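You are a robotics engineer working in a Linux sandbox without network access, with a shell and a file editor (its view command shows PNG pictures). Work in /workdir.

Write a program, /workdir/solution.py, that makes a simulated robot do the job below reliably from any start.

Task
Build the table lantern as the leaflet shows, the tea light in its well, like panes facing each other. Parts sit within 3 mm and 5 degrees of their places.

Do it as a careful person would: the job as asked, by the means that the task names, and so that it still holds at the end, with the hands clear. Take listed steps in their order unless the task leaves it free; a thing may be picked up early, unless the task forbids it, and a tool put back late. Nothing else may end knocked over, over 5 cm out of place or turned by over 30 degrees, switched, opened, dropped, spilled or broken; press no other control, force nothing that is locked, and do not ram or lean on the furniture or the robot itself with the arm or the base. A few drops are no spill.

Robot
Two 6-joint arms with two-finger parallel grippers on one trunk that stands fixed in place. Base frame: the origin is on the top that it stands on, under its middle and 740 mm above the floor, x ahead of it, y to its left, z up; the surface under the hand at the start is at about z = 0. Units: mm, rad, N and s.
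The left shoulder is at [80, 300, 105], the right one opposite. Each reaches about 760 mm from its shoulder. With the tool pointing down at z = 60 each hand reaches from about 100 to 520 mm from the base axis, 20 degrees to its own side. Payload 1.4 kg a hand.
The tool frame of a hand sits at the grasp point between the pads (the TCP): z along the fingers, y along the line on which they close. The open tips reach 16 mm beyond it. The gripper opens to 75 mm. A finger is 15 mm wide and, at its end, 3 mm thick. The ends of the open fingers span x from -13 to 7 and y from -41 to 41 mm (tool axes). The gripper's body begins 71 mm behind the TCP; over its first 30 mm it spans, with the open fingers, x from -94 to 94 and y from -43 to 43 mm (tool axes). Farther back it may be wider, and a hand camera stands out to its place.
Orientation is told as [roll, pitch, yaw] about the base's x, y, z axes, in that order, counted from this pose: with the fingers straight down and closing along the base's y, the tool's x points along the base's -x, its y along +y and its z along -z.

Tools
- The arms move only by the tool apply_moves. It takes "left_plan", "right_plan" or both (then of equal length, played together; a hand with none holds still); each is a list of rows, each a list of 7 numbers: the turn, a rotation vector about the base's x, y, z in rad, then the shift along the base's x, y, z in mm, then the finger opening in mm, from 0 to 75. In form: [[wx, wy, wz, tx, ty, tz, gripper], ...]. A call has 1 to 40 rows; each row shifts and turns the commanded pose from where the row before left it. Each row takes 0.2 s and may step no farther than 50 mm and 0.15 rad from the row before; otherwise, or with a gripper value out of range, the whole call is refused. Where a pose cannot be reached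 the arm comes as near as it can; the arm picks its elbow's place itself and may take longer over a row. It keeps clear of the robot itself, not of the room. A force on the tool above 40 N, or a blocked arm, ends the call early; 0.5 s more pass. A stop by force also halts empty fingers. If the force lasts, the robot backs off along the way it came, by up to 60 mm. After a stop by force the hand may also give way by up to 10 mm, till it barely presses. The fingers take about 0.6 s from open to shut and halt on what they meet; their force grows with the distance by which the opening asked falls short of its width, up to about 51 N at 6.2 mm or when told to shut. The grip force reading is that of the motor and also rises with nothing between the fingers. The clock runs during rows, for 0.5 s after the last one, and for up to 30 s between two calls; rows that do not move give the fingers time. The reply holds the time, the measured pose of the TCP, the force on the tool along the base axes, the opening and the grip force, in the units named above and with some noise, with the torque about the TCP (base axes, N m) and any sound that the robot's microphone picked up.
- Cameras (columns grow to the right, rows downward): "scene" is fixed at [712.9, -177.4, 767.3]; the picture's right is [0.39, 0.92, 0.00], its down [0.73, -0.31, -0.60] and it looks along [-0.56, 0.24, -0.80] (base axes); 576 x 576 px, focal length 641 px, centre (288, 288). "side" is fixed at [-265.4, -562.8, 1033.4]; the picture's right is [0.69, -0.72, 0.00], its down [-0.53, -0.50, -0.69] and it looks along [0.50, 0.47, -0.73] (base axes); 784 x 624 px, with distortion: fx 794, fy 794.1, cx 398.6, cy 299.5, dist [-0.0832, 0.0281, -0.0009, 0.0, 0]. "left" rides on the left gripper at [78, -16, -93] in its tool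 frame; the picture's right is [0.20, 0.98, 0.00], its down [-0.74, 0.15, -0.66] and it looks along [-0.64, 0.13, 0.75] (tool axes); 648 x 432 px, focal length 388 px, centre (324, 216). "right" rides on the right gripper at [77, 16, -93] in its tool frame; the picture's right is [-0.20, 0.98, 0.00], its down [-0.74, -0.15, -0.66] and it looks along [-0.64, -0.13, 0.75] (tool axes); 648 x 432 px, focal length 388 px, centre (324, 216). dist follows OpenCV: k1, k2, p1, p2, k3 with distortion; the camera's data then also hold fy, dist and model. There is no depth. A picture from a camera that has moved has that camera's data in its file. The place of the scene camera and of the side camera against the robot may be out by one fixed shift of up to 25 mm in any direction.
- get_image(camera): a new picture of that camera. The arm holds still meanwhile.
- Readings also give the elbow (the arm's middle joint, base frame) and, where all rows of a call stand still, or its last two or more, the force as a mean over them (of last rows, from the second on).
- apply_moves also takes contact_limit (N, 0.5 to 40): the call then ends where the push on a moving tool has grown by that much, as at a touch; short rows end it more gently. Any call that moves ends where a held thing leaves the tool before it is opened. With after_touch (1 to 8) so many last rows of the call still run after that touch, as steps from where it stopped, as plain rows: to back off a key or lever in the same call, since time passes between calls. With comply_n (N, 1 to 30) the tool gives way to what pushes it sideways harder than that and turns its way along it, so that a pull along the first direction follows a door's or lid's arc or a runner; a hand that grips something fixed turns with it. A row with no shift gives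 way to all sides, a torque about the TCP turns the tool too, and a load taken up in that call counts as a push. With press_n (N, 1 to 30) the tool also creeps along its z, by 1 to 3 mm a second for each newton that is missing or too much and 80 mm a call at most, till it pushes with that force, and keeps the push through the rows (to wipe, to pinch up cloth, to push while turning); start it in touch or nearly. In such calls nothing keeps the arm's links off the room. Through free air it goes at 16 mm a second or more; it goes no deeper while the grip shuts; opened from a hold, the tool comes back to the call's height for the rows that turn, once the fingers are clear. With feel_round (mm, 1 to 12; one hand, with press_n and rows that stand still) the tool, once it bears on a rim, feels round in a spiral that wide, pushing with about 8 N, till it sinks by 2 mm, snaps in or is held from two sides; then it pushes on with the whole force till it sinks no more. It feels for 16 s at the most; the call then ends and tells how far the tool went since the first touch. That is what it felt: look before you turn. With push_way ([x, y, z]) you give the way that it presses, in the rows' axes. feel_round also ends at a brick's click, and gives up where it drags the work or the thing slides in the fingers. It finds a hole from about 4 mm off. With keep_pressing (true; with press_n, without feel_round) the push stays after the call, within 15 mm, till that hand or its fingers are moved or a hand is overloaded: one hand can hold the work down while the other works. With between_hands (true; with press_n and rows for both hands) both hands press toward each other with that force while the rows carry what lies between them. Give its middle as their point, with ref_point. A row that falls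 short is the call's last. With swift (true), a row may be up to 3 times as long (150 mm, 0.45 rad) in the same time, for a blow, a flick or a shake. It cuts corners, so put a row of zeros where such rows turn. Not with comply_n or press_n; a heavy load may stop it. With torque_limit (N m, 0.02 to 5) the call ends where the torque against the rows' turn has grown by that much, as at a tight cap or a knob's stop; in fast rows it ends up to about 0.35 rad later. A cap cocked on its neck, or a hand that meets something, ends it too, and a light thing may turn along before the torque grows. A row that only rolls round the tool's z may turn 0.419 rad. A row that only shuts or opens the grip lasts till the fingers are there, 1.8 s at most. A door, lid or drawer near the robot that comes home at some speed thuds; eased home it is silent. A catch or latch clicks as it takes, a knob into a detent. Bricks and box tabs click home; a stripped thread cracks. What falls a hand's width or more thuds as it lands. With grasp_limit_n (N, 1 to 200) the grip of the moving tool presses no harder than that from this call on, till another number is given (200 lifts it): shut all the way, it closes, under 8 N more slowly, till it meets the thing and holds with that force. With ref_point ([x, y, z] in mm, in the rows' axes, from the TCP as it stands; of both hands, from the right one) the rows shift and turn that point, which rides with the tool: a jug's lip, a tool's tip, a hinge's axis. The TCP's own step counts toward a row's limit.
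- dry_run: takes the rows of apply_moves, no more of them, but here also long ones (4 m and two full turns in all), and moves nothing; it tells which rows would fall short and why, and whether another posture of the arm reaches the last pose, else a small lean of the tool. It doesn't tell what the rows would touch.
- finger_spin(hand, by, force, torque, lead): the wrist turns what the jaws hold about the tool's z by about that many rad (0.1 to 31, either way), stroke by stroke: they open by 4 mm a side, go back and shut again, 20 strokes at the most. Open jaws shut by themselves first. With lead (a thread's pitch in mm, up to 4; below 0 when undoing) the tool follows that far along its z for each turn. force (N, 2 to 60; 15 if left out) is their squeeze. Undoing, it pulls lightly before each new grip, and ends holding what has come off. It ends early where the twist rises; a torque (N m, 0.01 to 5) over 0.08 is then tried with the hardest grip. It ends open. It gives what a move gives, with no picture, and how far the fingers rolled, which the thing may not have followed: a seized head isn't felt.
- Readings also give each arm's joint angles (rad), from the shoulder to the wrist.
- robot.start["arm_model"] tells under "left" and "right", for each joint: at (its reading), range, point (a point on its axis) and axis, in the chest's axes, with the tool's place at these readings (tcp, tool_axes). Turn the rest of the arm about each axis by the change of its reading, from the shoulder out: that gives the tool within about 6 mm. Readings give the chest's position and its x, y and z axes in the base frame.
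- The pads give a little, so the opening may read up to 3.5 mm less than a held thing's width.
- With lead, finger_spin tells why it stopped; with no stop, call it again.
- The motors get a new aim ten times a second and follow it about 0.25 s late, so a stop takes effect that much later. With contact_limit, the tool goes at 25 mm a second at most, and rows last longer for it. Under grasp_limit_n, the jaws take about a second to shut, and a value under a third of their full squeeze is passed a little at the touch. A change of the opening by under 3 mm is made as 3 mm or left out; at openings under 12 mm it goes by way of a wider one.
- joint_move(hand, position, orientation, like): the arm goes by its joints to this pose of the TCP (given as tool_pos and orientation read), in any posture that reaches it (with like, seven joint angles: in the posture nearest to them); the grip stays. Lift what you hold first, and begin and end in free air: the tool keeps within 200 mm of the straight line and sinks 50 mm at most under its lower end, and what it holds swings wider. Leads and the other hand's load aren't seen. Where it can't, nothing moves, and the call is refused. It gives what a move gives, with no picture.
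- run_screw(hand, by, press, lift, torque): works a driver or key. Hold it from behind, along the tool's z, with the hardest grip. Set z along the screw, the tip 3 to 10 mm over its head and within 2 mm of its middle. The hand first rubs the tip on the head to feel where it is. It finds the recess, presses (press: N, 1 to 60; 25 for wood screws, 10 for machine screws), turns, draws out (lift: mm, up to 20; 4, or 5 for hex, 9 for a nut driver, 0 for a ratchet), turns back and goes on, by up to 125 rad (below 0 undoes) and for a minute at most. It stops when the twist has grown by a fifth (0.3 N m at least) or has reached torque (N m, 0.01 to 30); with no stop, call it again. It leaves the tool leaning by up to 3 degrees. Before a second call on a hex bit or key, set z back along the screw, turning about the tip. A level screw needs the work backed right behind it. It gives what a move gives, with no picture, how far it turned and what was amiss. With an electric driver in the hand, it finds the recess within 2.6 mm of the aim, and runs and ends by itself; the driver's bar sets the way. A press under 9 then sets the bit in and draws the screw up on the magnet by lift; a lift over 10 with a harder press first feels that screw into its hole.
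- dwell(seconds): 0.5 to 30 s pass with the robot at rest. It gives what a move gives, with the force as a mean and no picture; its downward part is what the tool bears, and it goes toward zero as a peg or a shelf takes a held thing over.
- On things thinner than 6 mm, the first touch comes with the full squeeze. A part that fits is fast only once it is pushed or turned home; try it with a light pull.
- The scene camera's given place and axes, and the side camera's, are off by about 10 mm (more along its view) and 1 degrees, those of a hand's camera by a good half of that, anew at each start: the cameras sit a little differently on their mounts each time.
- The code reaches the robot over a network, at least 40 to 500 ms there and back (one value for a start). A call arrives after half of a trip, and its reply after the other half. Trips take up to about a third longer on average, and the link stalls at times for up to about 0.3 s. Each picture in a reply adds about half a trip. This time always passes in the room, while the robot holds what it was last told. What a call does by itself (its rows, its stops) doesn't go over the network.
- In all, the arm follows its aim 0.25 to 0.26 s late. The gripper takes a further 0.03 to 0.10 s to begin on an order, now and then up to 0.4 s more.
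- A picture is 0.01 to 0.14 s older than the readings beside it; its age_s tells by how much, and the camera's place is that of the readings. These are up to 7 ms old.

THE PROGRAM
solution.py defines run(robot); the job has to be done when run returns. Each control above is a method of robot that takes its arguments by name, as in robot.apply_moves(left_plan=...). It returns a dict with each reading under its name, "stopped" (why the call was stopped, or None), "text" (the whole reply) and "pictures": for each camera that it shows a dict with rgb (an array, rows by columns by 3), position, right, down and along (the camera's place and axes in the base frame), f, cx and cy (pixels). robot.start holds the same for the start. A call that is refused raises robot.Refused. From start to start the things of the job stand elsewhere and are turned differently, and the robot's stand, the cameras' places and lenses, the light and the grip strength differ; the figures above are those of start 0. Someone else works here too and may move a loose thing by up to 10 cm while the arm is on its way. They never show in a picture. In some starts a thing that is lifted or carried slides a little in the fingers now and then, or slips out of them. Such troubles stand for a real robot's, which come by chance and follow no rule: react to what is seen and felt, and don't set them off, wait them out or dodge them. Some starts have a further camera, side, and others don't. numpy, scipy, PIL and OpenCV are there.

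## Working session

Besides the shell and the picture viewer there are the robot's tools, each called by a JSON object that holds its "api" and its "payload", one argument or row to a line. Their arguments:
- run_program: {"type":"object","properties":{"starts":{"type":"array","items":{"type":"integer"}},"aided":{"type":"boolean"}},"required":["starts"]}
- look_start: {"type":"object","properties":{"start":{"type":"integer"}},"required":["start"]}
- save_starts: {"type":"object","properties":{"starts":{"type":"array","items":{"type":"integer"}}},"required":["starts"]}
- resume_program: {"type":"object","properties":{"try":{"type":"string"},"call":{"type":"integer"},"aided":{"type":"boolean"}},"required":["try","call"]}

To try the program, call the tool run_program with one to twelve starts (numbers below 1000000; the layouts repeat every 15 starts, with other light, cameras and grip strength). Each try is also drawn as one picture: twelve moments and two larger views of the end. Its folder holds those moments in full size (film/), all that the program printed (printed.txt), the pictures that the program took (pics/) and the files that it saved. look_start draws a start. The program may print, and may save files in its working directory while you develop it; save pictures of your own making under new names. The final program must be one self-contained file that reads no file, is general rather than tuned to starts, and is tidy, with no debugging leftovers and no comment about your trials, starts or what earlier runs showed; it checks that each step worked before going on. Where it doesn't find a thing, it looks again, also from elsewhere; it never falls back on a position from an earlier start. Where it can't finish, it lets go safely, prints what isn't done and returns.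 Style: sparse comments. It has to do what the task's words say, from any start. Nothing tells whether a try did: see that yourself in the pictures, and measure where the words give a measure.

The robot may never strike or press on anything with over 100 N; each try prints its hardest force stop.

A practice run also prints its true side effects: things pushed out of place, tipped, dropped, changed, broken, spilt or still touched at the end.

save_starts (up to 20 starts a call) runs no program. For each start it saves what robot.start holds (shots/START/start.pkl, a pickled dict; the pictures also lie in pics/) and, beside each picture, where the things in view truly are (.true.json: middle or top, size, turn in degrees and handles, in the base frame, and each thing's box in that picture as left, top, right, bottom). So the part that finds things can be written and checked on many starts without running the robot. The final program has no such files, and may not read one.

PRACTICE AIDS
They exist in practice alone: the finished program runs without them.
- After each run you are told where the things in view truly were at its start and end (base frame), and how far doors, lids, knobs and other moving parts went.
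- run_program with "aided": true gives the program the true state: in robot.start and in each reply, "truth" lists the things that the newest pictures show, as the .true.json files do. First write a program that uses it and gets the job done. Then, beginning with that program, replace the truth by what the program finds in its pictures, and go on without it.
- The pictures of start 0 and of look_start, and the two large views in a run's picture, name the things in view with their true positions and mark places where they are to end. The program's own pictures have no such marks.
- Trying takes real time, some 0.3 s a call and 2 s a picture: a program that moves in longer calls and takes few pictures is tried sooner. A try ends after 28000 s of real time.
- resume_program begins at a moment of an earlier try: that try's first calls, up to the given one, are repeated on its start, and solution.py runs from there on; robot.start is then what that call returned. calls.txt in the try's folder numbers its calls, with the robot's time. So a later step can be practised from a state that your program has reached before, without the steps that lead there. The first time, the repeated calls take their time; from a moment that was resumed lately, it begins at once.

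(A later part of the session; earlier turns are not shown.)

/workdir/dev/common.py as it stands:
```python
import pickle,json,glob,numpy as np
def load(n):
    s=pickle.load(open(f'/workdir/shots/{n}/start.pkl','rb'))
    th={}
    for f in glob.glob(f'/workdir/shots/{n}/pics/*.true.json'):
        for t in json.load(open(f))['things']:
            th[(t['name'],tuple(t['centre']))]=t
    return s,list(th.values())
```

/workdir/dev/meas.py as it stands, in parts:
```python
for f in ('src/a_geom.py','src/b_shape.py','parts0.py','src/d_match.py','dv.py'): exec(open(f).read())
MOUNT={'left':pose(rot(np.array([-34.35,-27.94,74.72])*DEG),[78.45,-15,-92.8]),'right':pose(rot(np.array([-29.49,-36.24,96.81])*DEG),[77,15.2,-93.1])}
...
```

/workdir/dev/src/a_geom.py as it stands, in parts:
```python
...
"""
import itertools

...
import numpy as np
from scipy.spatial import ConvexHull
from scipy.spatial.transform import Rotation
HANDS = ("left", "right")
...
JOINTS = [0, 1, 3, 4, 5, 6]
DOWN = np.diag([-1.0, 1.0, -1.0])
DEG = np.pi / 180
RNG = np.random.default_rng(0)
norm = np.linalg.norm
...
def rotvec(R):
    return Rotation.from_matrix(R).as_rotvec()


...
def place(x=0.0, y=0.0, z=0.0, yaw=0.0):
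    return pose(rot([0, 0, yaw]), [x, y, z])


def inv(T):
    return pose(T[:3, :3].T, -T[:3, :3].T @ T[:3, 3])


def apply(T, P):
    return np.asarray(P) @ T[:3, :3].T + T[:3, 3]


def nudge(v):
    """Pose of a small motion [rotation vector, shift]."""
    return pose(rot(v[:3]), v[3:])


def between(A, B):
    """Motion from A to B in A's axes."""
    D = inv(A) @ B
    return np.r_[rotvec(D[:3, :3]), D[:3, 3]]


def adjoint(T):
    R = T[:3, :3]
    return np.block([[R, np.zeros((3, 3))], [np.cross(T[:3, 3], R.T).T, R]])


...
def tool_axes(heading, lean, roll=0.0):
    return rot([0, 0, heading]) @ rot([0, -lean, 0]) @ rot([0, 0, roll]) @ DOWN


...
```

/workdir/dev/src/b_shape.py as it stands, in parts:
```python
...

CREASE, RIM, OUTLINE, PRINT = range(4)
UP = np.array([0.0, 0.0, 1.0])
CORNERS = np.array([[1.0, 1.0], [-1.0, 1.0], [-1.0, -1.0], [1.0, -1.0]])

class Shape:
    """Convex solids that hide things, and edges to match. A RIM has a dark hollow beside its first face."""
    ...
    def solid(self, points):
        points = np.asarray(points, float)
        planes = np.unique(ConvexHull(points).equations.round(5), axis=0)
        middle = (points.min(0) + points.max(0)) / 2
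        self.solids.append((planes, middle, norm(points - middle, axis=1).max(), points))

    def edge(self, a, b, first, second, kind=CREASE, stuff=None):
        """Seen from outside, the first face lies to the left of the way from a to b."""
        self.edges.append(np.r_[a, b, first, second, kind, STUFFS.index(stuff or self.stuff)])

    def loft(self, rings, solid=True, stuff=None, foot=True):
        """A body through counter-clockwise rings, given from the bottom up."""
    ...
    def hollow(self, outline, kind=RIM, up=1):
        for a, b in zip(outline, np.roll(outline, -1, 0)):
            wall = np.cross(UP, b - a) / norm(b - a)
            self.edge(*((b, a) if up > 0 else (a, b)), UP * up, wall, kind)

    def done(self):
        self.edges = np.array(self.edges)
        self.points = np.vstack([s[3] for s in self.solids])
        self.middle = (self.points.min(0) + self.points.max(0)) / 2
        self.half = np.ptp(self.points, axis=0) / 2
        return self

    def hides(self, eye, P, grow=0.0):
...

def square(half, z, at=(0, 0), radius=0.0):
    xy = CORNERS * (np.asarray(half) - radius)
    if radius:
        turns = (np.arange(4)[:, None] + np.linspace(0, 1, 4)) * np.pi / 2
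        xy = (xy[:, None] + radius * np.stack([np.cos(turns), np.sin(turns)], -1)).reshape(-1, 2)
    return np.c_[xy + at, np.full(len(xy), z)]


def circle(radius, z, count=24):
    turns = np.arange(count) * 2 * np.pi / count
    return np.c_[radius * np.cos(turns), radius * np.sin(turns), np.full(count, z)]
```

View /workdir/dev/v.png

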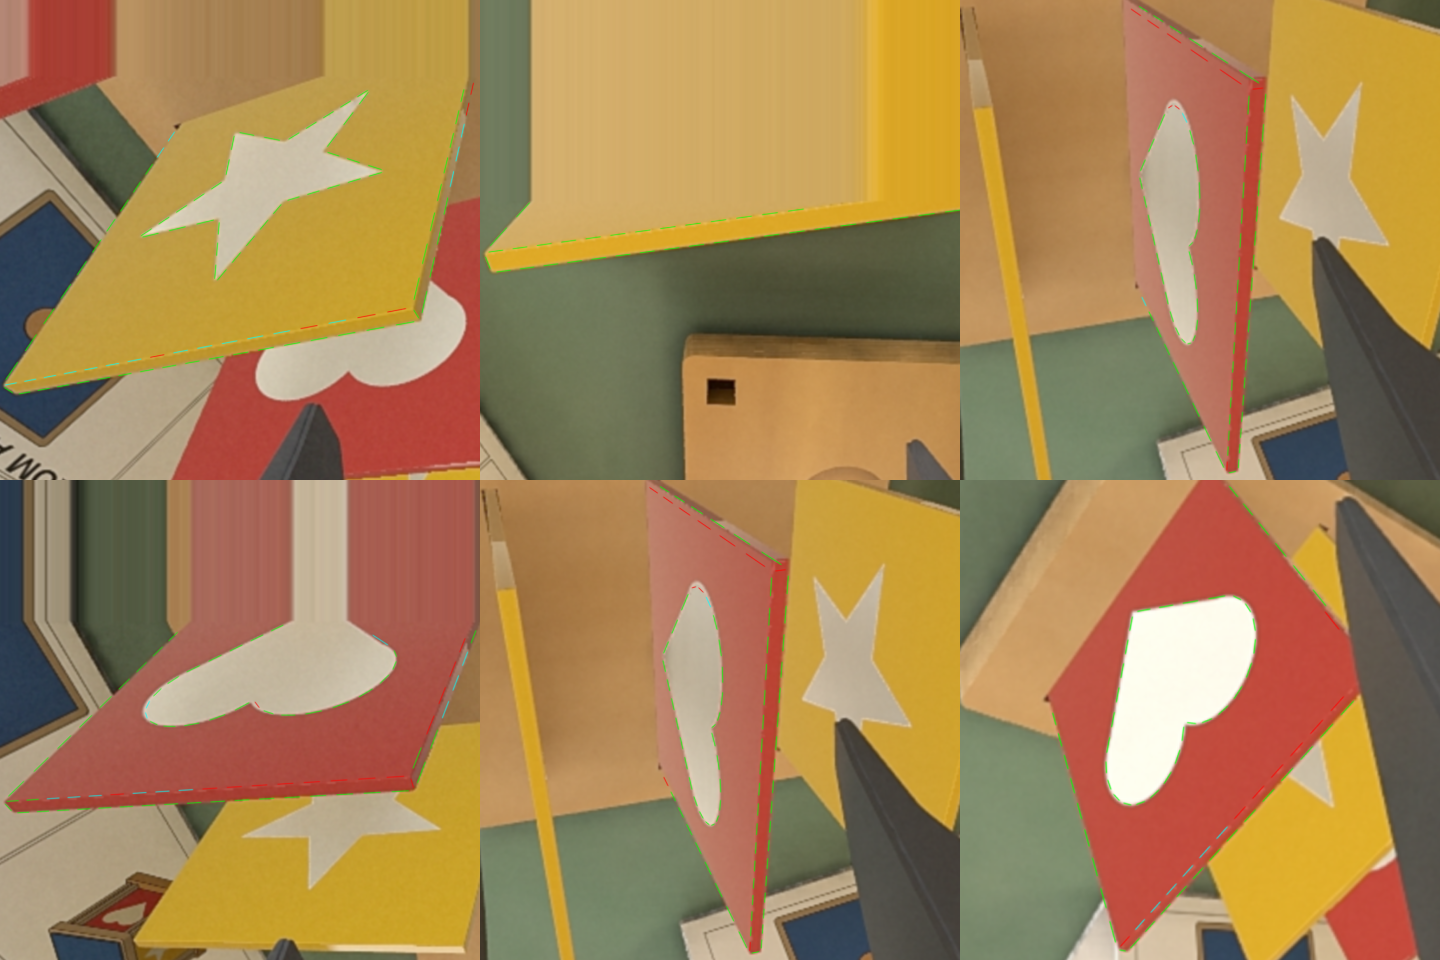

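```bash
cd /workdir/dev; python3 - <<'E'
s=open('src/b_shape.py').read()
s=s.replace('''CREASE, RIM, OUTLINE, PRINT = range(4)
''','''CREASE, RIM, OUTLINE, PRINT = range(4)
STUFFS = ["wood", "yellow", "red", "blue", "white", "dark"]
''')
s=s.replace('''    def done(self):
        self.edges = np.array(self.edges)
        self.points = np.vstack([s[3] for s in self.solids])
        self.middle = (self.points.min(0) + self.points.max(0)) / 2
        self.half = np.ptp(self.points, axis=0) / 2
        return self
''','''    def done(self, blocks=None):
        """Adds boxes to keep clear of, and balls that stand for the shape while it is carried."""
        self.edges = np.array(self.edges)
        self.points = np.vstack([s[3] for s in self.solids])
        self.middle = (self.points.min(0) + self.points.max(0)) / 2
        blocks = [np.array(b, float) for b in blocks or [s[3] for s in self.solids]]
        self.boxes = [((b.min(0) + b.max(0)) / 2, np.ptp(b, axis=0) / 2) for b in blocks]
        centres = np.vstack([middle + lattice(np.maximum(half - 7, 0), 19) for middle, half in self.boxes])
        self.balls = np.c_[centres, np.full(len(centres), 10.0)]
        return self
''')
s=s.replace('''def square(half''','''def lattice(half, spacing):
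    lines = [np.linspace(-h, h, int(np.ceil(2 * h / spacing)) + 1) if h > 2 else [0.0] for h in half]
    return np.array(list(itertools.product(*lines)))


def square(half''')
open('src/b_shape.py','w').write(s)
E
cat > src/c_parts.py <<'E'
# ---------------------------------------------------------------- the kit, in mm

PITCH = 52.0
BASE_TOP = 20.0
WELL_DEPTH = 6.0
POST_LENGTH = 132.0
TENON = 11.0
SHOULDER = BASE_TOP + POST_LENGTH - 2 * TENON
FRAME_HEIGHT = 16.0
PLUG = 8.0


def slab(half, low, high):
    return [square(half, z, radius=4) for z in (low, high)]


def base_shape():
    shape = Shape("wood")
    shape.loft(slab(66, 2.2, BASE_TOP))
    for corner in CORNERS:
        shape.hollow(square(5.25, BASE_TOP, corner * PITCH))
    shape.hollow(circle(19.8, BASE_TOP))
    return shape.done()


def holder_shape(half, height):
    shape = Shape("wood")
    shape.loft(slab(half, 2.1, height))
    return shape.done()


def frame_shape():
    shape = Shape("wood")
    outside = slab(66, 0, FRAME_HEIGHT)
    shape.loft(outside, solid=False)
    for z, up in ((0, -1), (FRAME_HEIGHT, 1)):
        shape.hollow(square(40, z), CREASE, up)
        for corner in CORNERS:
            shape.hollow(square(5.5, z, corner * PITCH), RIM, up)
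    for k in range(4):
        bar = np.vstack([np.roll(outside[0], -4 * k - 1, 0)[:6], np.roll(square(40, 0), -k, 0)[:2]])
        shape.solid(np.vstack([bar, bar + UP * FRAME_HEIGHT]))
    return shape.done()


def post_shape():
    """A square core with pointed ends and four ribs; the grooves between them flare at the top."""
    shape = Shape("wood")
    low, high = TENON, POST_LENGTH - TENON
    shape.loft([square(3, 0), square(5, 3), square(5, POST_LENGTH - 3), square(3, POST_LENGTH)])
    rib = [(x, y, z) for z, side in ((low, 2), (high - 3, 2), (high, 3.5)) for x in (side, 9) for y in (side, 9)]
    X, Y = np.eye(3)[:2]
    lines = [((9, 9, low), (9, 9, high), X, Y, CREASE),
             ((9, 2, high - 3), (9, 2, low), X, -Y, RIM), ((2, 9, low), (2, 9, high - 3), Y, -X, RIM),
             ((9, 2, low), (9, 9, low), X, -UP, CREASE), ((9, 9, low), (2, 9, low), Y, -UP, CREASE),
             ((9, 3.5, high), (9, 9, high), UP, X, CREASE), ((9, 9, high), (3.5, 9, high), UP, Y, CREASE)]
    for k in range(4):
        T = place(yaw=k * np.pi / 2)
        shape.solid(apply(T, rib))
        for *vectors, kind in lines:
            shape.edge(*apply(T, vectors), kind)
    return shape.done([[(-9, -9, low), (9, 9, high)], [(-5, -5, 0), (5, 5, POST_LENGTH)]])


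def pane_shape(stuff, figure):
    shape = Shape(stuff)
    shape.loft([square((46, 1.5), 0), square((46, 1.5), 108)])
    for side in (-1, 1):
        outline = np.c_[figure[:, 0] * side, np.full(len(figure), 1.5 * side), figure[:, 1]]
        for a, b in zip(outline, np.roll(outline, -1, 0)):
            shape.edge(a, b, [0, side, 0], [0, side, 0], PRINT)
    return shape.done()


def star_figure():
    turns, radii = np.pi / 2 + np.arange(10) * np.pi / 5, np.tile([34.0, 14.3], 5)
    return np.c_[radii * np.cos(turns), 56.4 + radii * np.sin(turns)]


def heart_figure():
    turns = np.linspace(-32, 151, 10) * DEG
    lobe = np.c_[14.85 + 17 * np.cos(turns), 66.6 + 17 * np.sin(turns)]
    return np.vstack([[0, 25.0], lobe, lobe[-2::-1] * [-1, 1]])


def light_shape():
    shape = Shape("white")
    shape.loft([circle(19, 0.3), circle(19, 16.5)])
    shape.solid(np.vstack([circle(3, 16, 8), circle(5, 25, 8), circle(1, 37, 8)]))
    return shape.done()


def roof_shape():
    shape = Shape("blue")
    shape.loft([square(60, PLUG), square(60, 12.2), square(14, 32.2)])
    shape.loft([circle(r, z, 20) for r, z in ((11, 32.2), (13, 38.5), (13, 54), (11.5, 56))], stuff="wood")
    shape.solid(np.vstack([square(37, 0), square(39, PLUG)]))
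    return shape.done()


def leaflet_shape():
    """The sloping board, from the middle of its lower edge."""
    shape = Shape("white")
    left, right, slope = np.array([0.0, 210, 1]), np.array([0.0, -210, 1]), np.array([122.0, 0, 262])
    face = np.cross(slope, left - right)
    shape.edge(left, right, face, -UP, OUTLINE)
    shape.edge(right, right + slope, face, -face, OUTLINE)
    shape.edge(left + slope, left, face, -face, OUTLINE)
    shape.solid([end + way for end in (left, right) for way in (0 * slope, slope, [190, 0, 0])])
    return shape.done([[right + slope * t, left + slope * (t + 1 / 6) + [60, 0, 0]] for t in np.arange(6) / 6])


SHAPES = {"base": base_shape(), "post holder": holder_shape(60, 22), "pane holder": holder_shape((60, 95), 24),
          "frame": frame_shape(), "roof": roof_shape(), "tea light": light_shape(), "leaflet": leaflet_shape(),
          "post": post_shape(), "star pane": pane_shape("yellow", star_figure()),
          "heart pane": pane_shape("red", heart_figure())}


# ---------------------------------------------------------------- the gripper, in tool axes

FINGER = np.array([[-48, 2.2, -31.4], [-18, 0.13, 1.53], [-5, 0.08, 15.76], [5.64, 0.11, 15.78],
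                   [6, 2.82, 15.92], [6.2, 7.56, -11.46], [6.25, 23.6, -50]])


def on_finger(points, side, gap):
    return (np.asarray(points, float) + [0, gap / 2, 0]) * [1, side, 1]


def finger_outline(gap):
    shape = Shape("dark")
    for side in (-1, 1):
        line = on_finger(FINGER, side, gap)[::-side]
        for a, b in zip(line, line[1:]):
            shape.edge(a, b, [1, 0, 0], [-1, 0, 0], OUTLINE)
    shape.solid(np.vstack([square((43, 56), z, (-44, 0)) for z in (-101, -71)]))
    return shape.done()


@functools.cache
def hand_shape(gap, camera=None):
    shape = Shape("dark")
    knuckle = [(6.2, 0.8, -11.5), (6.2, 7.6, -11.5), (-30, 0.8, -11.5), (-30, 5, -11.5)]
    tip = [(x, y, 15.9) for x in (-5, 6) for y in (0, 2.8)]
    root = [(6.3, 25, -53), (6.3, 26, -67), (6.3, 4, -67), (-10, 26, -75), (-88, 4, -75), (-88, 26, -75)]
    for side in (-1, 1):
        shape.solid(on_finger(tip + knuckle, side, gap))
        shape.solid(on_finger(root + knuckle, side, gap))
    shape.solid(np.vstack([square((43, 56 + gap / 2), z, (-44, 0)) for z in (-101, -71)]))
    if camera:
        shape.solid(np.vstack([square(36, z, (-44, 0)) for z in (-260, -101)]))
        shape.solid(np.vstack([lattice((20, 20, 20), 40) + camera, [(-20, 0, -135)]]))
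    return shape.done()


@functools.cache
def hand_balls(gap, camera):
    """Balls (centre, radius) that fill the gripper and its camera."""
    balls = [(-44, 0, -125, 34), (camera[0] + 8, camera[1], camera[2] - 8, 24)]
    balls += [(x, camera[1] / 2, -122, 14) for x in (0, 25, 50)]
    for side in (-1, 1):
        for z, radius in ((14, 2.2), (9.5, 2.6), (4, 3.2), (-3, 4), (-12, 5.2), (-24, 8), (-40, 12), (-58, 16)):
            far = min(-5, -19 + 0.9 * z) + radius * 0.7
            for x in np.linspace(far, 6.5 - radius * 0.8, int((6 - far) / (2 * radius)) + 2):
                balls.append((x, side * (gap / 2 + radius * 0.9), z, radius))
        balls += [(x, side * y, -87, 20) for x in (-15, -44, -73) for y in (14, 28 + gap / 4, 41 + gap / 2)]
    return np.array(balls, float)


E
sed -i 's/^import itertools/import functools\nimport itertools/' src/a_geom.py
cat > src/e_belief.py <<'E'
# ---------------------------------------------------------------- the estimate

class Unknown:
    """A pose or a vector whose error the filter tracks."""

    def __init__(self, belief, value, cov):
        self.belief, self.value = belief, value
        self.span = slice(len(belief.cov), len(belief.cov) + len(cov))
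        belief.cov = block_diag(belief.cov, cov)
        belief.unknowns.append(self)
        self.prior = cov

    def shift(self, step):
        self.value = self.value @ nudge(step) if self.value.ndim == 2 else self.value + step

    def loosen(self, cov):
        self.belief.cov[self.span, self.span] += cov

    def fade(self, keep, cov):
        """Keeps only a share of what was known, and fills up with the given uncertainty."""
        self.belief.cov[self.span] *= keep
        self.belief.cov[:, self.span] *= keep
        self.loosen(cov * (1 - keep ** 2))

    def reset(self, value, cov):
        self.value, self.prior = value, cov
        self.fade(0, cov)


class Belief:
    def __init__(self):
        self.cov, self.unknowns = np.zeros((0, 0)), []

    def fuse(self, H, info, drive):
        """Takes in a measurement of H times the errors, given in information form."""
        cross = self.cov @ H.T
        gain = cross @ np.linalg.inv(np.eye(len(H)) + info @ H @ cross)
        self.cov -= gain @ info @ cross.T
        self.cov = (self.cov + self.cov.T) / 2
        step = gain @ drive
        for unknown in self.unknowns:
            unknown.shift(step[unknown.span])


class Body:
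    """Something that rides on a parent (the table if None) at an uncertain offset."""

    def __init__(self, belief, parent, offset, cov):
        self.belief, self.parent, self.offset = belief, parent, Unknown(belief, offset, cov)

    def pose(self):
        return self.parent.pose() @ self.offset.value if self.parent else self.offset.value

    def slope(self):
        if self.parent:
            H = adjoint(inv(self.offset.value)) @ self.parent.slope()
        else:
            H = np.zeros((6, len(self.belief.cov)))
        H[:, self.offset.span] += np.eye(6)
        return H

    def seen_from(self, other):
        """The pose in the other's axes, and how it depends on the errors."""
        T = inv(other.pose()) @ self.pose()
        return T, self.slope() - adjoint(inv(T)) @ other.slope()

    def move_to(self, parent):
        self.offset.value, H = self.seen_from(parent) if parent else (self.pose(), self.slope())
        self.parent = parent
        F = np.eye(len(self.belief.cov))
        F[self.offset.span] = H
        self.belief.cov = F @ self.belief.cov @ F.T


class Part(Body):
    def __init__(self, belief, kind, parent, offset, cov):
        super().__init__(belief, parent, offset, cov)
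        self.kind, self.shape = kind, SHAPES[kind]
        self.seat = None
        self.lost = False

    def middle(self):
        return apply(self.pose(), self.shape.middle)


E
cat > src/f_arm.py <<'E'
# ---------------------------------------------------------------- arms

def read_pose(reply, side):
    return pose(Rotation.from_euler("xyz", reply[side + "_orientation"]).as_matrix() @ DOWN, reply[side + "_tool_pos"])


class Chain:
    """The nominal kinematics of an arm."""

    AXES = (2, 1, 1, 1, 0, 2)

    def __init__(self, model, chest):
        points, axes = np.array(model["point"])[JOINTS] + chest, np.array(model["axis"])[JOINTS]
        tool = pose(Rotation.from_matrix(np.transpose(model["tool_axes"])).as_matrix(), np.add(model["tcp"], chest))
        wrist = points[5] + axes[5] * ((points[4] - points[5]) @ axes[5])
        self.foot = np.r_[points[0, :2], 0]
        self.lengths = norm([points[2] - points[1], points[3] - points[2], wrist - points[3]], axis=1)
        self.shoulder = np.array([norm(points[1, :2] - points[0, :2]), 0, points[1, 2]])
        self.links = [self.foot, self.shoulder, *np.outer(self.lengths, UP), np.zeros(3)]
        self.reach = -apply(inv(tool), wrist)
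        q = self.solve(tool)
        signs = np.sign([F[:3, k] @ axis for F, k, axis in zip(self.frames(q), self.AXES, axes)])
        room = (np.array(model["range"])[JOINTS] - np.array(model["at"])[JOINTS, None]) * signs[:, None]
        self.low, self.high = q + room.min(1), q + room.max(1)

    def frames(self, q):
        """The poses of the six links and the tool, for any stack of joint angles."""
        T, out = np.eye(4), []
        for j, k in enumerate(self.AXES):
            S = np.broadcast_to(place(*self.links[j]), q.shape[:-1] + (4, 4)).copy()
            a, b = (k + 1) % 3, (k + 2) % 3
            S[..., a, a] = S[..., b, b] = np.cos(q[..., j])
            S[..., b, a] = np.sin(q[..., j])
            S[..., a, b] = -S[..., b, a]
            T = T @ S
            out.append(T)
        return out + [T @ place(*self.reach)]

    def tool(self, q):
        return self.frames(q)[-1]

    def solve(self, T):
        upper, fore, drop = self.lengths
        x, y, z = np.moveaxis(T[..., :3, 3] - T[..., :3, :3] @ self.reach - self.foot, -1, 0)
        turn = np.arctan2(y, x)
        c, s = np.cos(turn)[..., None], np.sin(turn)[..., None]
        ahead, across = c * T[..., 0, :3] + s * T[..., 1, :3], c * T[..., 1, :3] - s * T[..., 0, :3]
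        pitch = np.arctan2(ahead[..., 2], T[..., 2, 2]) % (2 * np.pi)
        r, z = np.hypot(x, y) - self.shoulder[0] - drop * np.sin(pitch), z - self.shoulder[2] - drop * np.cos(pitch)
        elbow = np.arccos(np.clip((r * r + z * z - upper ** 2 - fore ** 2) / (2 * upper * fore), -1, 1))
        lift = np.arctan2(r, z) - np.arctan2(fore * np.sin(elbow), upper + fore * np.cos(elbow))
        return np.stack([turn, lift, elbow, pitch - lift - elbow, -np.arcsin(np.clip(across[..., 2], -1, 1)),
                         np.arctan2(across[..., 0], across[..., 1])], -1)

    def room(self, q):
        """The angle left to the nearest joint limit or singular posture."""
        limits = np.minimum(q - self.low, self.high - q).min(-1)
        return np.minimum(limits, np.minimum(q[..., 2] - 0.45, 1.25 - np.abs(q[..., 4])))

    def jacobian(self, q):
        *links, T = self.frames(q)
        axes = np.array([F[:3, k] for F, k in zip(links, self.AXES)])
        levers = T[:3, 3] - np.array([F[:3, 3] for F in links])
        return np.vstack([(axes @ T[:3, :3]).T, (np.cross(axes, levers) @ T[:3, :3]).T])


E
cat > build.sh <<'E'
#!/bin/bash
cd /workdir/dev; cat src/[a-z]_*.py > lib.py; cat lib.py "$@" > ../solution.py; python3 -m py_compile ../solution.py
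E
chmod +x build.sh
sed -i 's/^from scipy.spatial import ConvexHull/from scipy.linalg import block_diag\nfrom scipy.sparse.csgraph import dijkstra\nfrom scipy.spatial import ConvexHull\nfrom scipy.spatial.distance import cdist/' src/a_geom.py
cat > p5.py <<'E'
def run(robot):
    import pickle
    s=robot.start;h='left';K=Chain(s['arm_model'][h],s['chest position']);T=read_pose(s,h)
    out=[]
    q0=K.solve(pose(tool_axes(.3,.4),[330,380,180]));A=K.tool(q0)
    def row(a,b): return [*rotvec(b[:3,:3]@a[:3,:3].T).tolist(),*(b[:3,3]-a[:3,3]).tolist(),75]
    n=0
    while n<400:
        G=pose(tool_axes(RNG.uniform(-1.9,1.9),RNG.uniform(-.3,1.2),RNG.uniform(-1,1)*(n%2)),[60+RNG.uniform(100,330),300,RNG.uniform(10,260)])
        q=K.solve(G)
        if K.room(q)<.05 or q[2]<1.6:continue
        n+=1;r=robot.dry_run(left_plan=[row(T,A),row(A,G)]);out.append((q,r['text']))
        if n<3:print(r)
    pickle.dump(out,open('dry.pkl','wb'))
E
./build.sh p5.py; python3 -c "
from lib import *
from common import load
np.set_printoptions(precision=2,suppress=True,linewidth=200)
s,_=load(0)
for h in HANDS:
    K=Chain(s['arm_model'][h],s['chest position']);T=read_pose(s,h);print(K.lengths,K.shoulder,K.reach,K.low,K.high,K.solve(T),between(T,K.tool(K.solve(T))))
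for z in (215,255):
  print('z',z,'min lean, cols rel az',list(range(0,91,10)))
  for r in (330,380,420,460,500,540):
    o=[]
    for da in range(0,91,10):
        ok=[l for l in range(0,90,5) if K.room(K.solve(pose(tool_axes(da*DEG,l*DEG),[60+r,-300,z])))>.05];o.append(ok[0] if ok else None)
    print(r,o)
"
```

```text
[264.01 252.28  73.98] [ 20.    0.  104.8] [ 43.97  -0.03 166.28] [-3.02 -1.54 -0.2  -1.3  -1.54 -2.06] [2.58 2.06 2.81 1.78 1.54 2.06] [-0.01  0.44  1.07  1.65  0.01 -0.01] [-0.  0. -0.  0.  0.  0.]
[263.99 252.24  74.02] [ 20.    0.  104.8] [ 44.01   0.04 166.25] [-2.58 -1.54 -0.21 -1.3  -1.54 -2.06] [3.02 2.06 2.81 1.78 1.54 2.06] [ 0.01  0.09  1.5   1.58 -0.    0.01] [-0. -0. -0. -0.  0.  0.]
z 215 min lean, cols rel az [0, 10, 20, 30, 40, 50, 60, 70, 80, 90]
330 [15, 15, 15, 20, 20, 25, 30, None, None, None]
380 [20, 20, 20, 20, 25, 25, 35, None, None, None]
420 [25, 25, 25, 25, 30, 30, 40, None, None, None]
460 [30, 30, 30, 35, 35, 40, 50, None, None, None]
500 [40, 40, 40, 40, 45, 50, 60, None, None, None]
540 [45, 45, 45, 50, 55, 60, 70, None, None, None]
z 255 min lean, cols rel az [0, 10, 20, 30, 40, 50, 60, 70, 80, 90]
330 [25, 25, 25, 30, 30, 35, 50, None, None, None]
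380 [25, 25, 30, 30, 35, 40, 50, None, None, None]
420 [30, 30, 30, 35, 35, 45, 55, None, None, None]
460 [40, 40, 40, 40, 45, 50, 60, None, None, None]
500 [45, 45, 45, 50, 55, 60, 70, None, None, None]
540 [50, 50, 55, 55, 60, 70, None, None, None, None]
```

{"api": "run_program", "payload": {
  "starts": [3]
}}

```text
start 3: the program ran to its end; ended at 51 s after 400 calls; force stops 0; side effects: none; picture: runs/007_start3/film.png
truly, at the start (base frame, mm): lantern base middle [329.0, 26.0, 10.0], turned -87.0 degrees; grooved post middle [356.0, 239.0, 77.0], turned -82.0 degrees; grooved post middle [365.0, 175.0, 77.0], turned -82.0 degrees; grooved post middle [428.0, 184.0, 77.0], turned -82.0 degrees; grooved post middle [419.0, 248.0, 77.0], turned -82.0 degrees; star pane middle [391.0, -113.0, 64.0], turned -1.0 degrees; heart pane middle [390.0, -158.0, 64.0], turned -1.0 degrees; star pane middle [389.0, -203.0, 64.0], turned -1.0 degrees; heart pane middle [388.0, -248.0, 64.0], turned -1.0 degrees; battery tea light middle [161.0, 7.0, 19.0], turned -81.0 degrees; top frame middle [158.0, 144.0, 8.0], turned -99.0 degrees; lantern roof middle [103.0, -115.0, 28.0], turned -98.0 degrees; pane holder middle [390.0, -180.0, 12.0], turned -91.0 degrees; post holder middle [392.0, 212.0, 11.0], turned -82.0 degrees; leaflet middle [610.0, 102.0, 133.0], turned -92.0 degrees
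truly, at the end (base frame, mm): lantern base middle [329.0, 26.0, 10.0], turned -87.0 degrees; grooved post middle [356.0, 239.0, 77.0], turned -82.0 degrees; grooved post middle [365.0, 175.0, 77.0], turned -82.0 degrees; grooved post middle [428.0, 184.0, 77.0], turned -82.0 degrees; grooved post middle [419.0, 248.0, 77.0], turned -82.0 degrees; star pane middle [391.0, -113.0, 64.0], turned -1.0 degrees; heart pane middle [390.0, -158.0, 64.0], turned -1.0 degrees; star pane middle [389.0, -203.0, 64.0], turned -1.0 degrees; heart pane middle [388.0, -248.0, 64.0], turned -1.0 degrees; battery tea light middle [161.0, 7.0, 19.0], turned -81.0 degrees; top frame middle [158.0, 144.0, 8.0], turned -99.0 degrees; lantern roof middle [103.0, -115.0, 28.0], turned -98.0 degrees; pane holder middle [390.0, -180.0, 12.0], turned -91.0 degrees; post holder middle [392.0, 212.0, 11.0], turned -82.0 degrees; leaflet middle [610.0, 102.0, 133.0], turned -92.0 degrees
{'stopped': None, 'text': 'every row is in reach', 'every row is in reach': '', 'pictures': {}}
{'stopped': None, 'text': 'every row is in reach', 'every row is in reach': '', 'pictures': {}}
```

```bash
cd /workdir; ls; ls dev dev/src; cat dev/build.sh; wc dev/src/*; cat dev/src/a_geom.py dev/src/b_shape.py
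```

```text
__pycache__
dev
pics
runs
shots
solution.py
start0
dev:
build.sh
common.py
dv.py
fing.pkl
fing.py
kin.py
lib.py
m0.png
m1.pkl
m1.png
m1.py
m2.py
m3.py
m4.py
m5.py
meas.py
mont.py
p1.py
p2.py
p3.py
p4.py
p5.py
parts0.py
plan0.py
probe_lib.py
src
tri.py
v.png

dev/src:
a_geom.py
b_shape.py
c_parts.py
d_match.py
e_belief.py
f_arm.py
#!/bin/bash
cd /workdir/dev; cat src/[a-z]_*.py > lib.py; cat lib.py "$@" > ../solution.py; python3 -m py_compile ../solution.py
   95   308  2210 dev/src/a_geom.py
   92   565  4364 dev/src/b_shape.py
  168   934  6822 dev/src/c_parts.py
  192  1309 10340 dev/src/d_match.py
   85   321  2937 dev/src/e_belief.py
   66   436  3391 dev/src/f_arm.py
  698  3873 30064 total
"""Builds the table lantern: tea light, four posts, star panes, heart panes, top frame, roof.

The hand cameras match 3D edge models of the parts. One Kalman filter holds the poses of all parts
and the errors of both arms, and every part is steered into its seat from that estimate.
"""
import functools
import itertools

import cv2
import numpy as np
from scipy.linalg import block_diag
from scipy.sparse.csgraph import dijkstra
from scipy.spatial import ConvexHull
from scipy.spatial.distance import cdist
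from scipy.spatial.transform import Rotation

HANDS = ("left", "right")
SIDE = {"left": 1.0, "right": -1.0}
OTHER = {"left": "right", "right": "left"}
JOINTS = [0, 1, 3, 4, 5, 6]
DOWN = np.diag([-1.0, 1.0, -1.0])
DEG = np.pi / 180
RNG = np.random.default_rng(0)
norm = np.linalg.norm


class Failed(Exception):
    """A step could not be done."""


# ---------------------------------------------------------------- poses

def rot(v):
    return Rotation.from_rotvec(v).as_matrix()


def rotvec(R):
    return Rotation.from_matrix(R).as_rotvec()


def pose(R, p):
    T = np.eye(4)
    T[:3, :3], T[:3, 3] = R, p
    return T


def place(x=0.0, y=0.0, z=0.0, yaw=0.0):
    return pose(rot([0, 0, yaw]), [x, y, z])


def inv(T):
    return pose(T[:3, :3].T, -T[:3, :3].T @ T[:3, 3])


def apply(T, P):
    return np.asarray(P) @ T[:3, :3].T + T[:3, 3]


def nudge(v):
    """Pose of a small motion [rotation vector, shift]."""
    return pose(rot(v[:3]), v[3:])


def between(A, B):
    """Motion from A to B in A's axes."""
    D = inv(A) @ B
    return np.r_[rotvec(D[:3, :3]), D[:3, 3]]


def adjoint(T):
    R = T[:3, :3]
    return np.block([[R, np.zeros((3, 3))], [np.cross(T[:3, 3], R.T).T, R]])


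def yaw_of(T):
    return np.arctan2(T[1, 0], T[0, 0])


def tilt_of(T):
    return np.arccos(np.clip(T[2, 2], -1, 1))


def tool_axes(heading, lean, roll=0.0):
    return rot([0, 0, heading]) @ rot([0, -lean, 0]) @ rot([0, 0, roll]) @ DOWN


def spread(turn, shift):
    """Covariance of a pose from standard deviations in degrees and mm."""
    return np.diag(np.r_[np.ones(3) * turn * DEG, np.ones(3) * shift] ** 2)


def ramp(x, low, high):
    return np.clip((x - low) / (high - low), 0, 1)


# ---------------------------------------------------------------- shapes

CREASE, RIM, OUTLINE, PRINT = range(4)
STUFFS = ["wood", "yellow", "red", "blue", "white", "dark"]
UP = np.array([0.0, 0.0, 1.0])
CORNERS = np.array([[1.0, 1.0], [-1.0, 1.0], [-1.0, -1.0], [1.0, -1.0]])


class Shape:
    """Convex solids that hide things, and edges to match. A RIM has a dark hollow beside its first face."""

    def __init__(self, stuff):
        self.stuff = stuff
        self.solids, self.edges = [], []

    def solid(self, points):
        points = np.asarray(points, float)
        planes = np.unique(ConvexHull(points).equations.round(5), axis=0)
        middle = (points.min(0) + points.max(0)) / 2
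        self.solids.append((planes, middle, norm(points - middle, axis=1).max(), points))

    def edge(self, a, b, first, second, kind=CREASE, stuff=None):
        """Seen from outside, the first face lies to the left of the way from a to b."""
        self.edges.append(np.r_[a, b, first, second, kind, STUFFS.index(stuff or self.stuff)])

    def loft(self, rings, solid=True, stuff=None, foot=True):
        """A body through counter-clockwise rings, given from the bottom up."""
        rings = np.array(rings)
        ahead = np.roll(rings, -1, 1)
        sides = np.cross((ahead - rings)[:-1], rings[1:] - rings[:-1])
        sides /= norm(sides, axis=2, keepdims=True)
        caps = np.tile(UP, (1, rings.shape[1], 1))
        faces = np.concatenate([-caps, sides, caps])
        for k, i in np.ndindex(rings.shape[:2]):
            lines = [(rings[k, i], ahead[k, i], faces[k + 1, i], faces[k, i])] if k or foot else []
            if k < len(sides):
                lines.append((rings[k, i], rings[k + 1, i], sides[k, i - 1], sides[k, i]))
            for a, b, first, second in lines:
                self.edge(a, b, first, second, OUTLINE if first @ second > 0.8 else CREASE, stuff)
        if solid:
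            self.solid(rings.reshape(-1, 3))

    def hollow(self, outline, kind=RIM, up=1):
        for a, b in zip(outline, np.roll(outline, -1, 0)):
            wall = np.cross(UP, b - a) / norm(b - a)
            self.edge(*((b, a) if up > 0 else (a, b)), UP * up, wall, kind)

    def done(self, blocks=None):
        """Adds boxes to keep clear of, and balls that stand for the shape while it is carried."""
        self.edges = np.array(self.edges)
        self.points = np.vstack([s[3] for s in self.solids])
        self.middle = (self.points.min(0) + self.points.max(0)) / 2
        blocks = [np.array(b, float) for b in blocks or [s[3] for s in self.solids]]
        self.boxes = [((b.min(0) + b.max(0)) / 2, np.ptp(b, axis=0) / 2) for b in blocks]
        centres = np.vstack([middle + lattice(np.maximum(half - 7, 0), 19) for middle, half in self.boxes])
        self.balls = np.c_[centres, np.full(len(centres), 10.0)]
        return self

    def hides(self, eye, P, grow=0.0):
        """Which points lie behind this shape as seen from the eye, all in the shape's axes."""
        hidden = np.zeros(len(P), bool)
        rays = P - eye
        length = (rays * rays).sum(1)
        for planes, middle, radius, _ in self.solids:
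            t = np.clip(rays @ (middle - eye) / length, 0, 1)
            near = np.flatnonzero(~hidden & (norm(eye + rays * t[:, None] - middle, axis=1) < radius + 2 * abs(grow)))
            if len(near):
                rate = rays[near] @ planes[:, :3].T
                rate[np.abs(rate) < 1e-9] = 1e-9
                t = (grow - planes[:, :3] @ eye - planes[:, 3]) / rate
                hidden[near] = np.where(rate < 0, t, 0).max(1, initial=0) < np.where(rate > 0, t, 1).min(1, initial=1)
        return hidden


def lattice(half, spacing):
    lines = [np.linspace(-h, h, int(np.ceil(2 * h / spacing)) + 1) if h > 2 else [0.0] for h in half]
    return np.array(list(itertools.product(*lines)))


def square(half, z, at=(0, 0), radius=0.0):
    xy = CORNERS * (np.asarray(half) - radius)
    if radius:
        turns = (np.arange(4)[:, None] + np.linspace(0, 1, 4)) * np.pi / 2
        xy = (xy[:, None] + radius * np.stack([np.cos(turns), np.sin(turns)], -1)).reshape(-1, 2)
    return np.c_[xy + at, np.full(len(xy), z)]


def circle(radius, z, count=24):
    turns = np.arange(count) * 2 * np.pi / count
    return np.c_[radius * np.cos(turns), radius * np.sin(turns), np.full(count, z)]
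```

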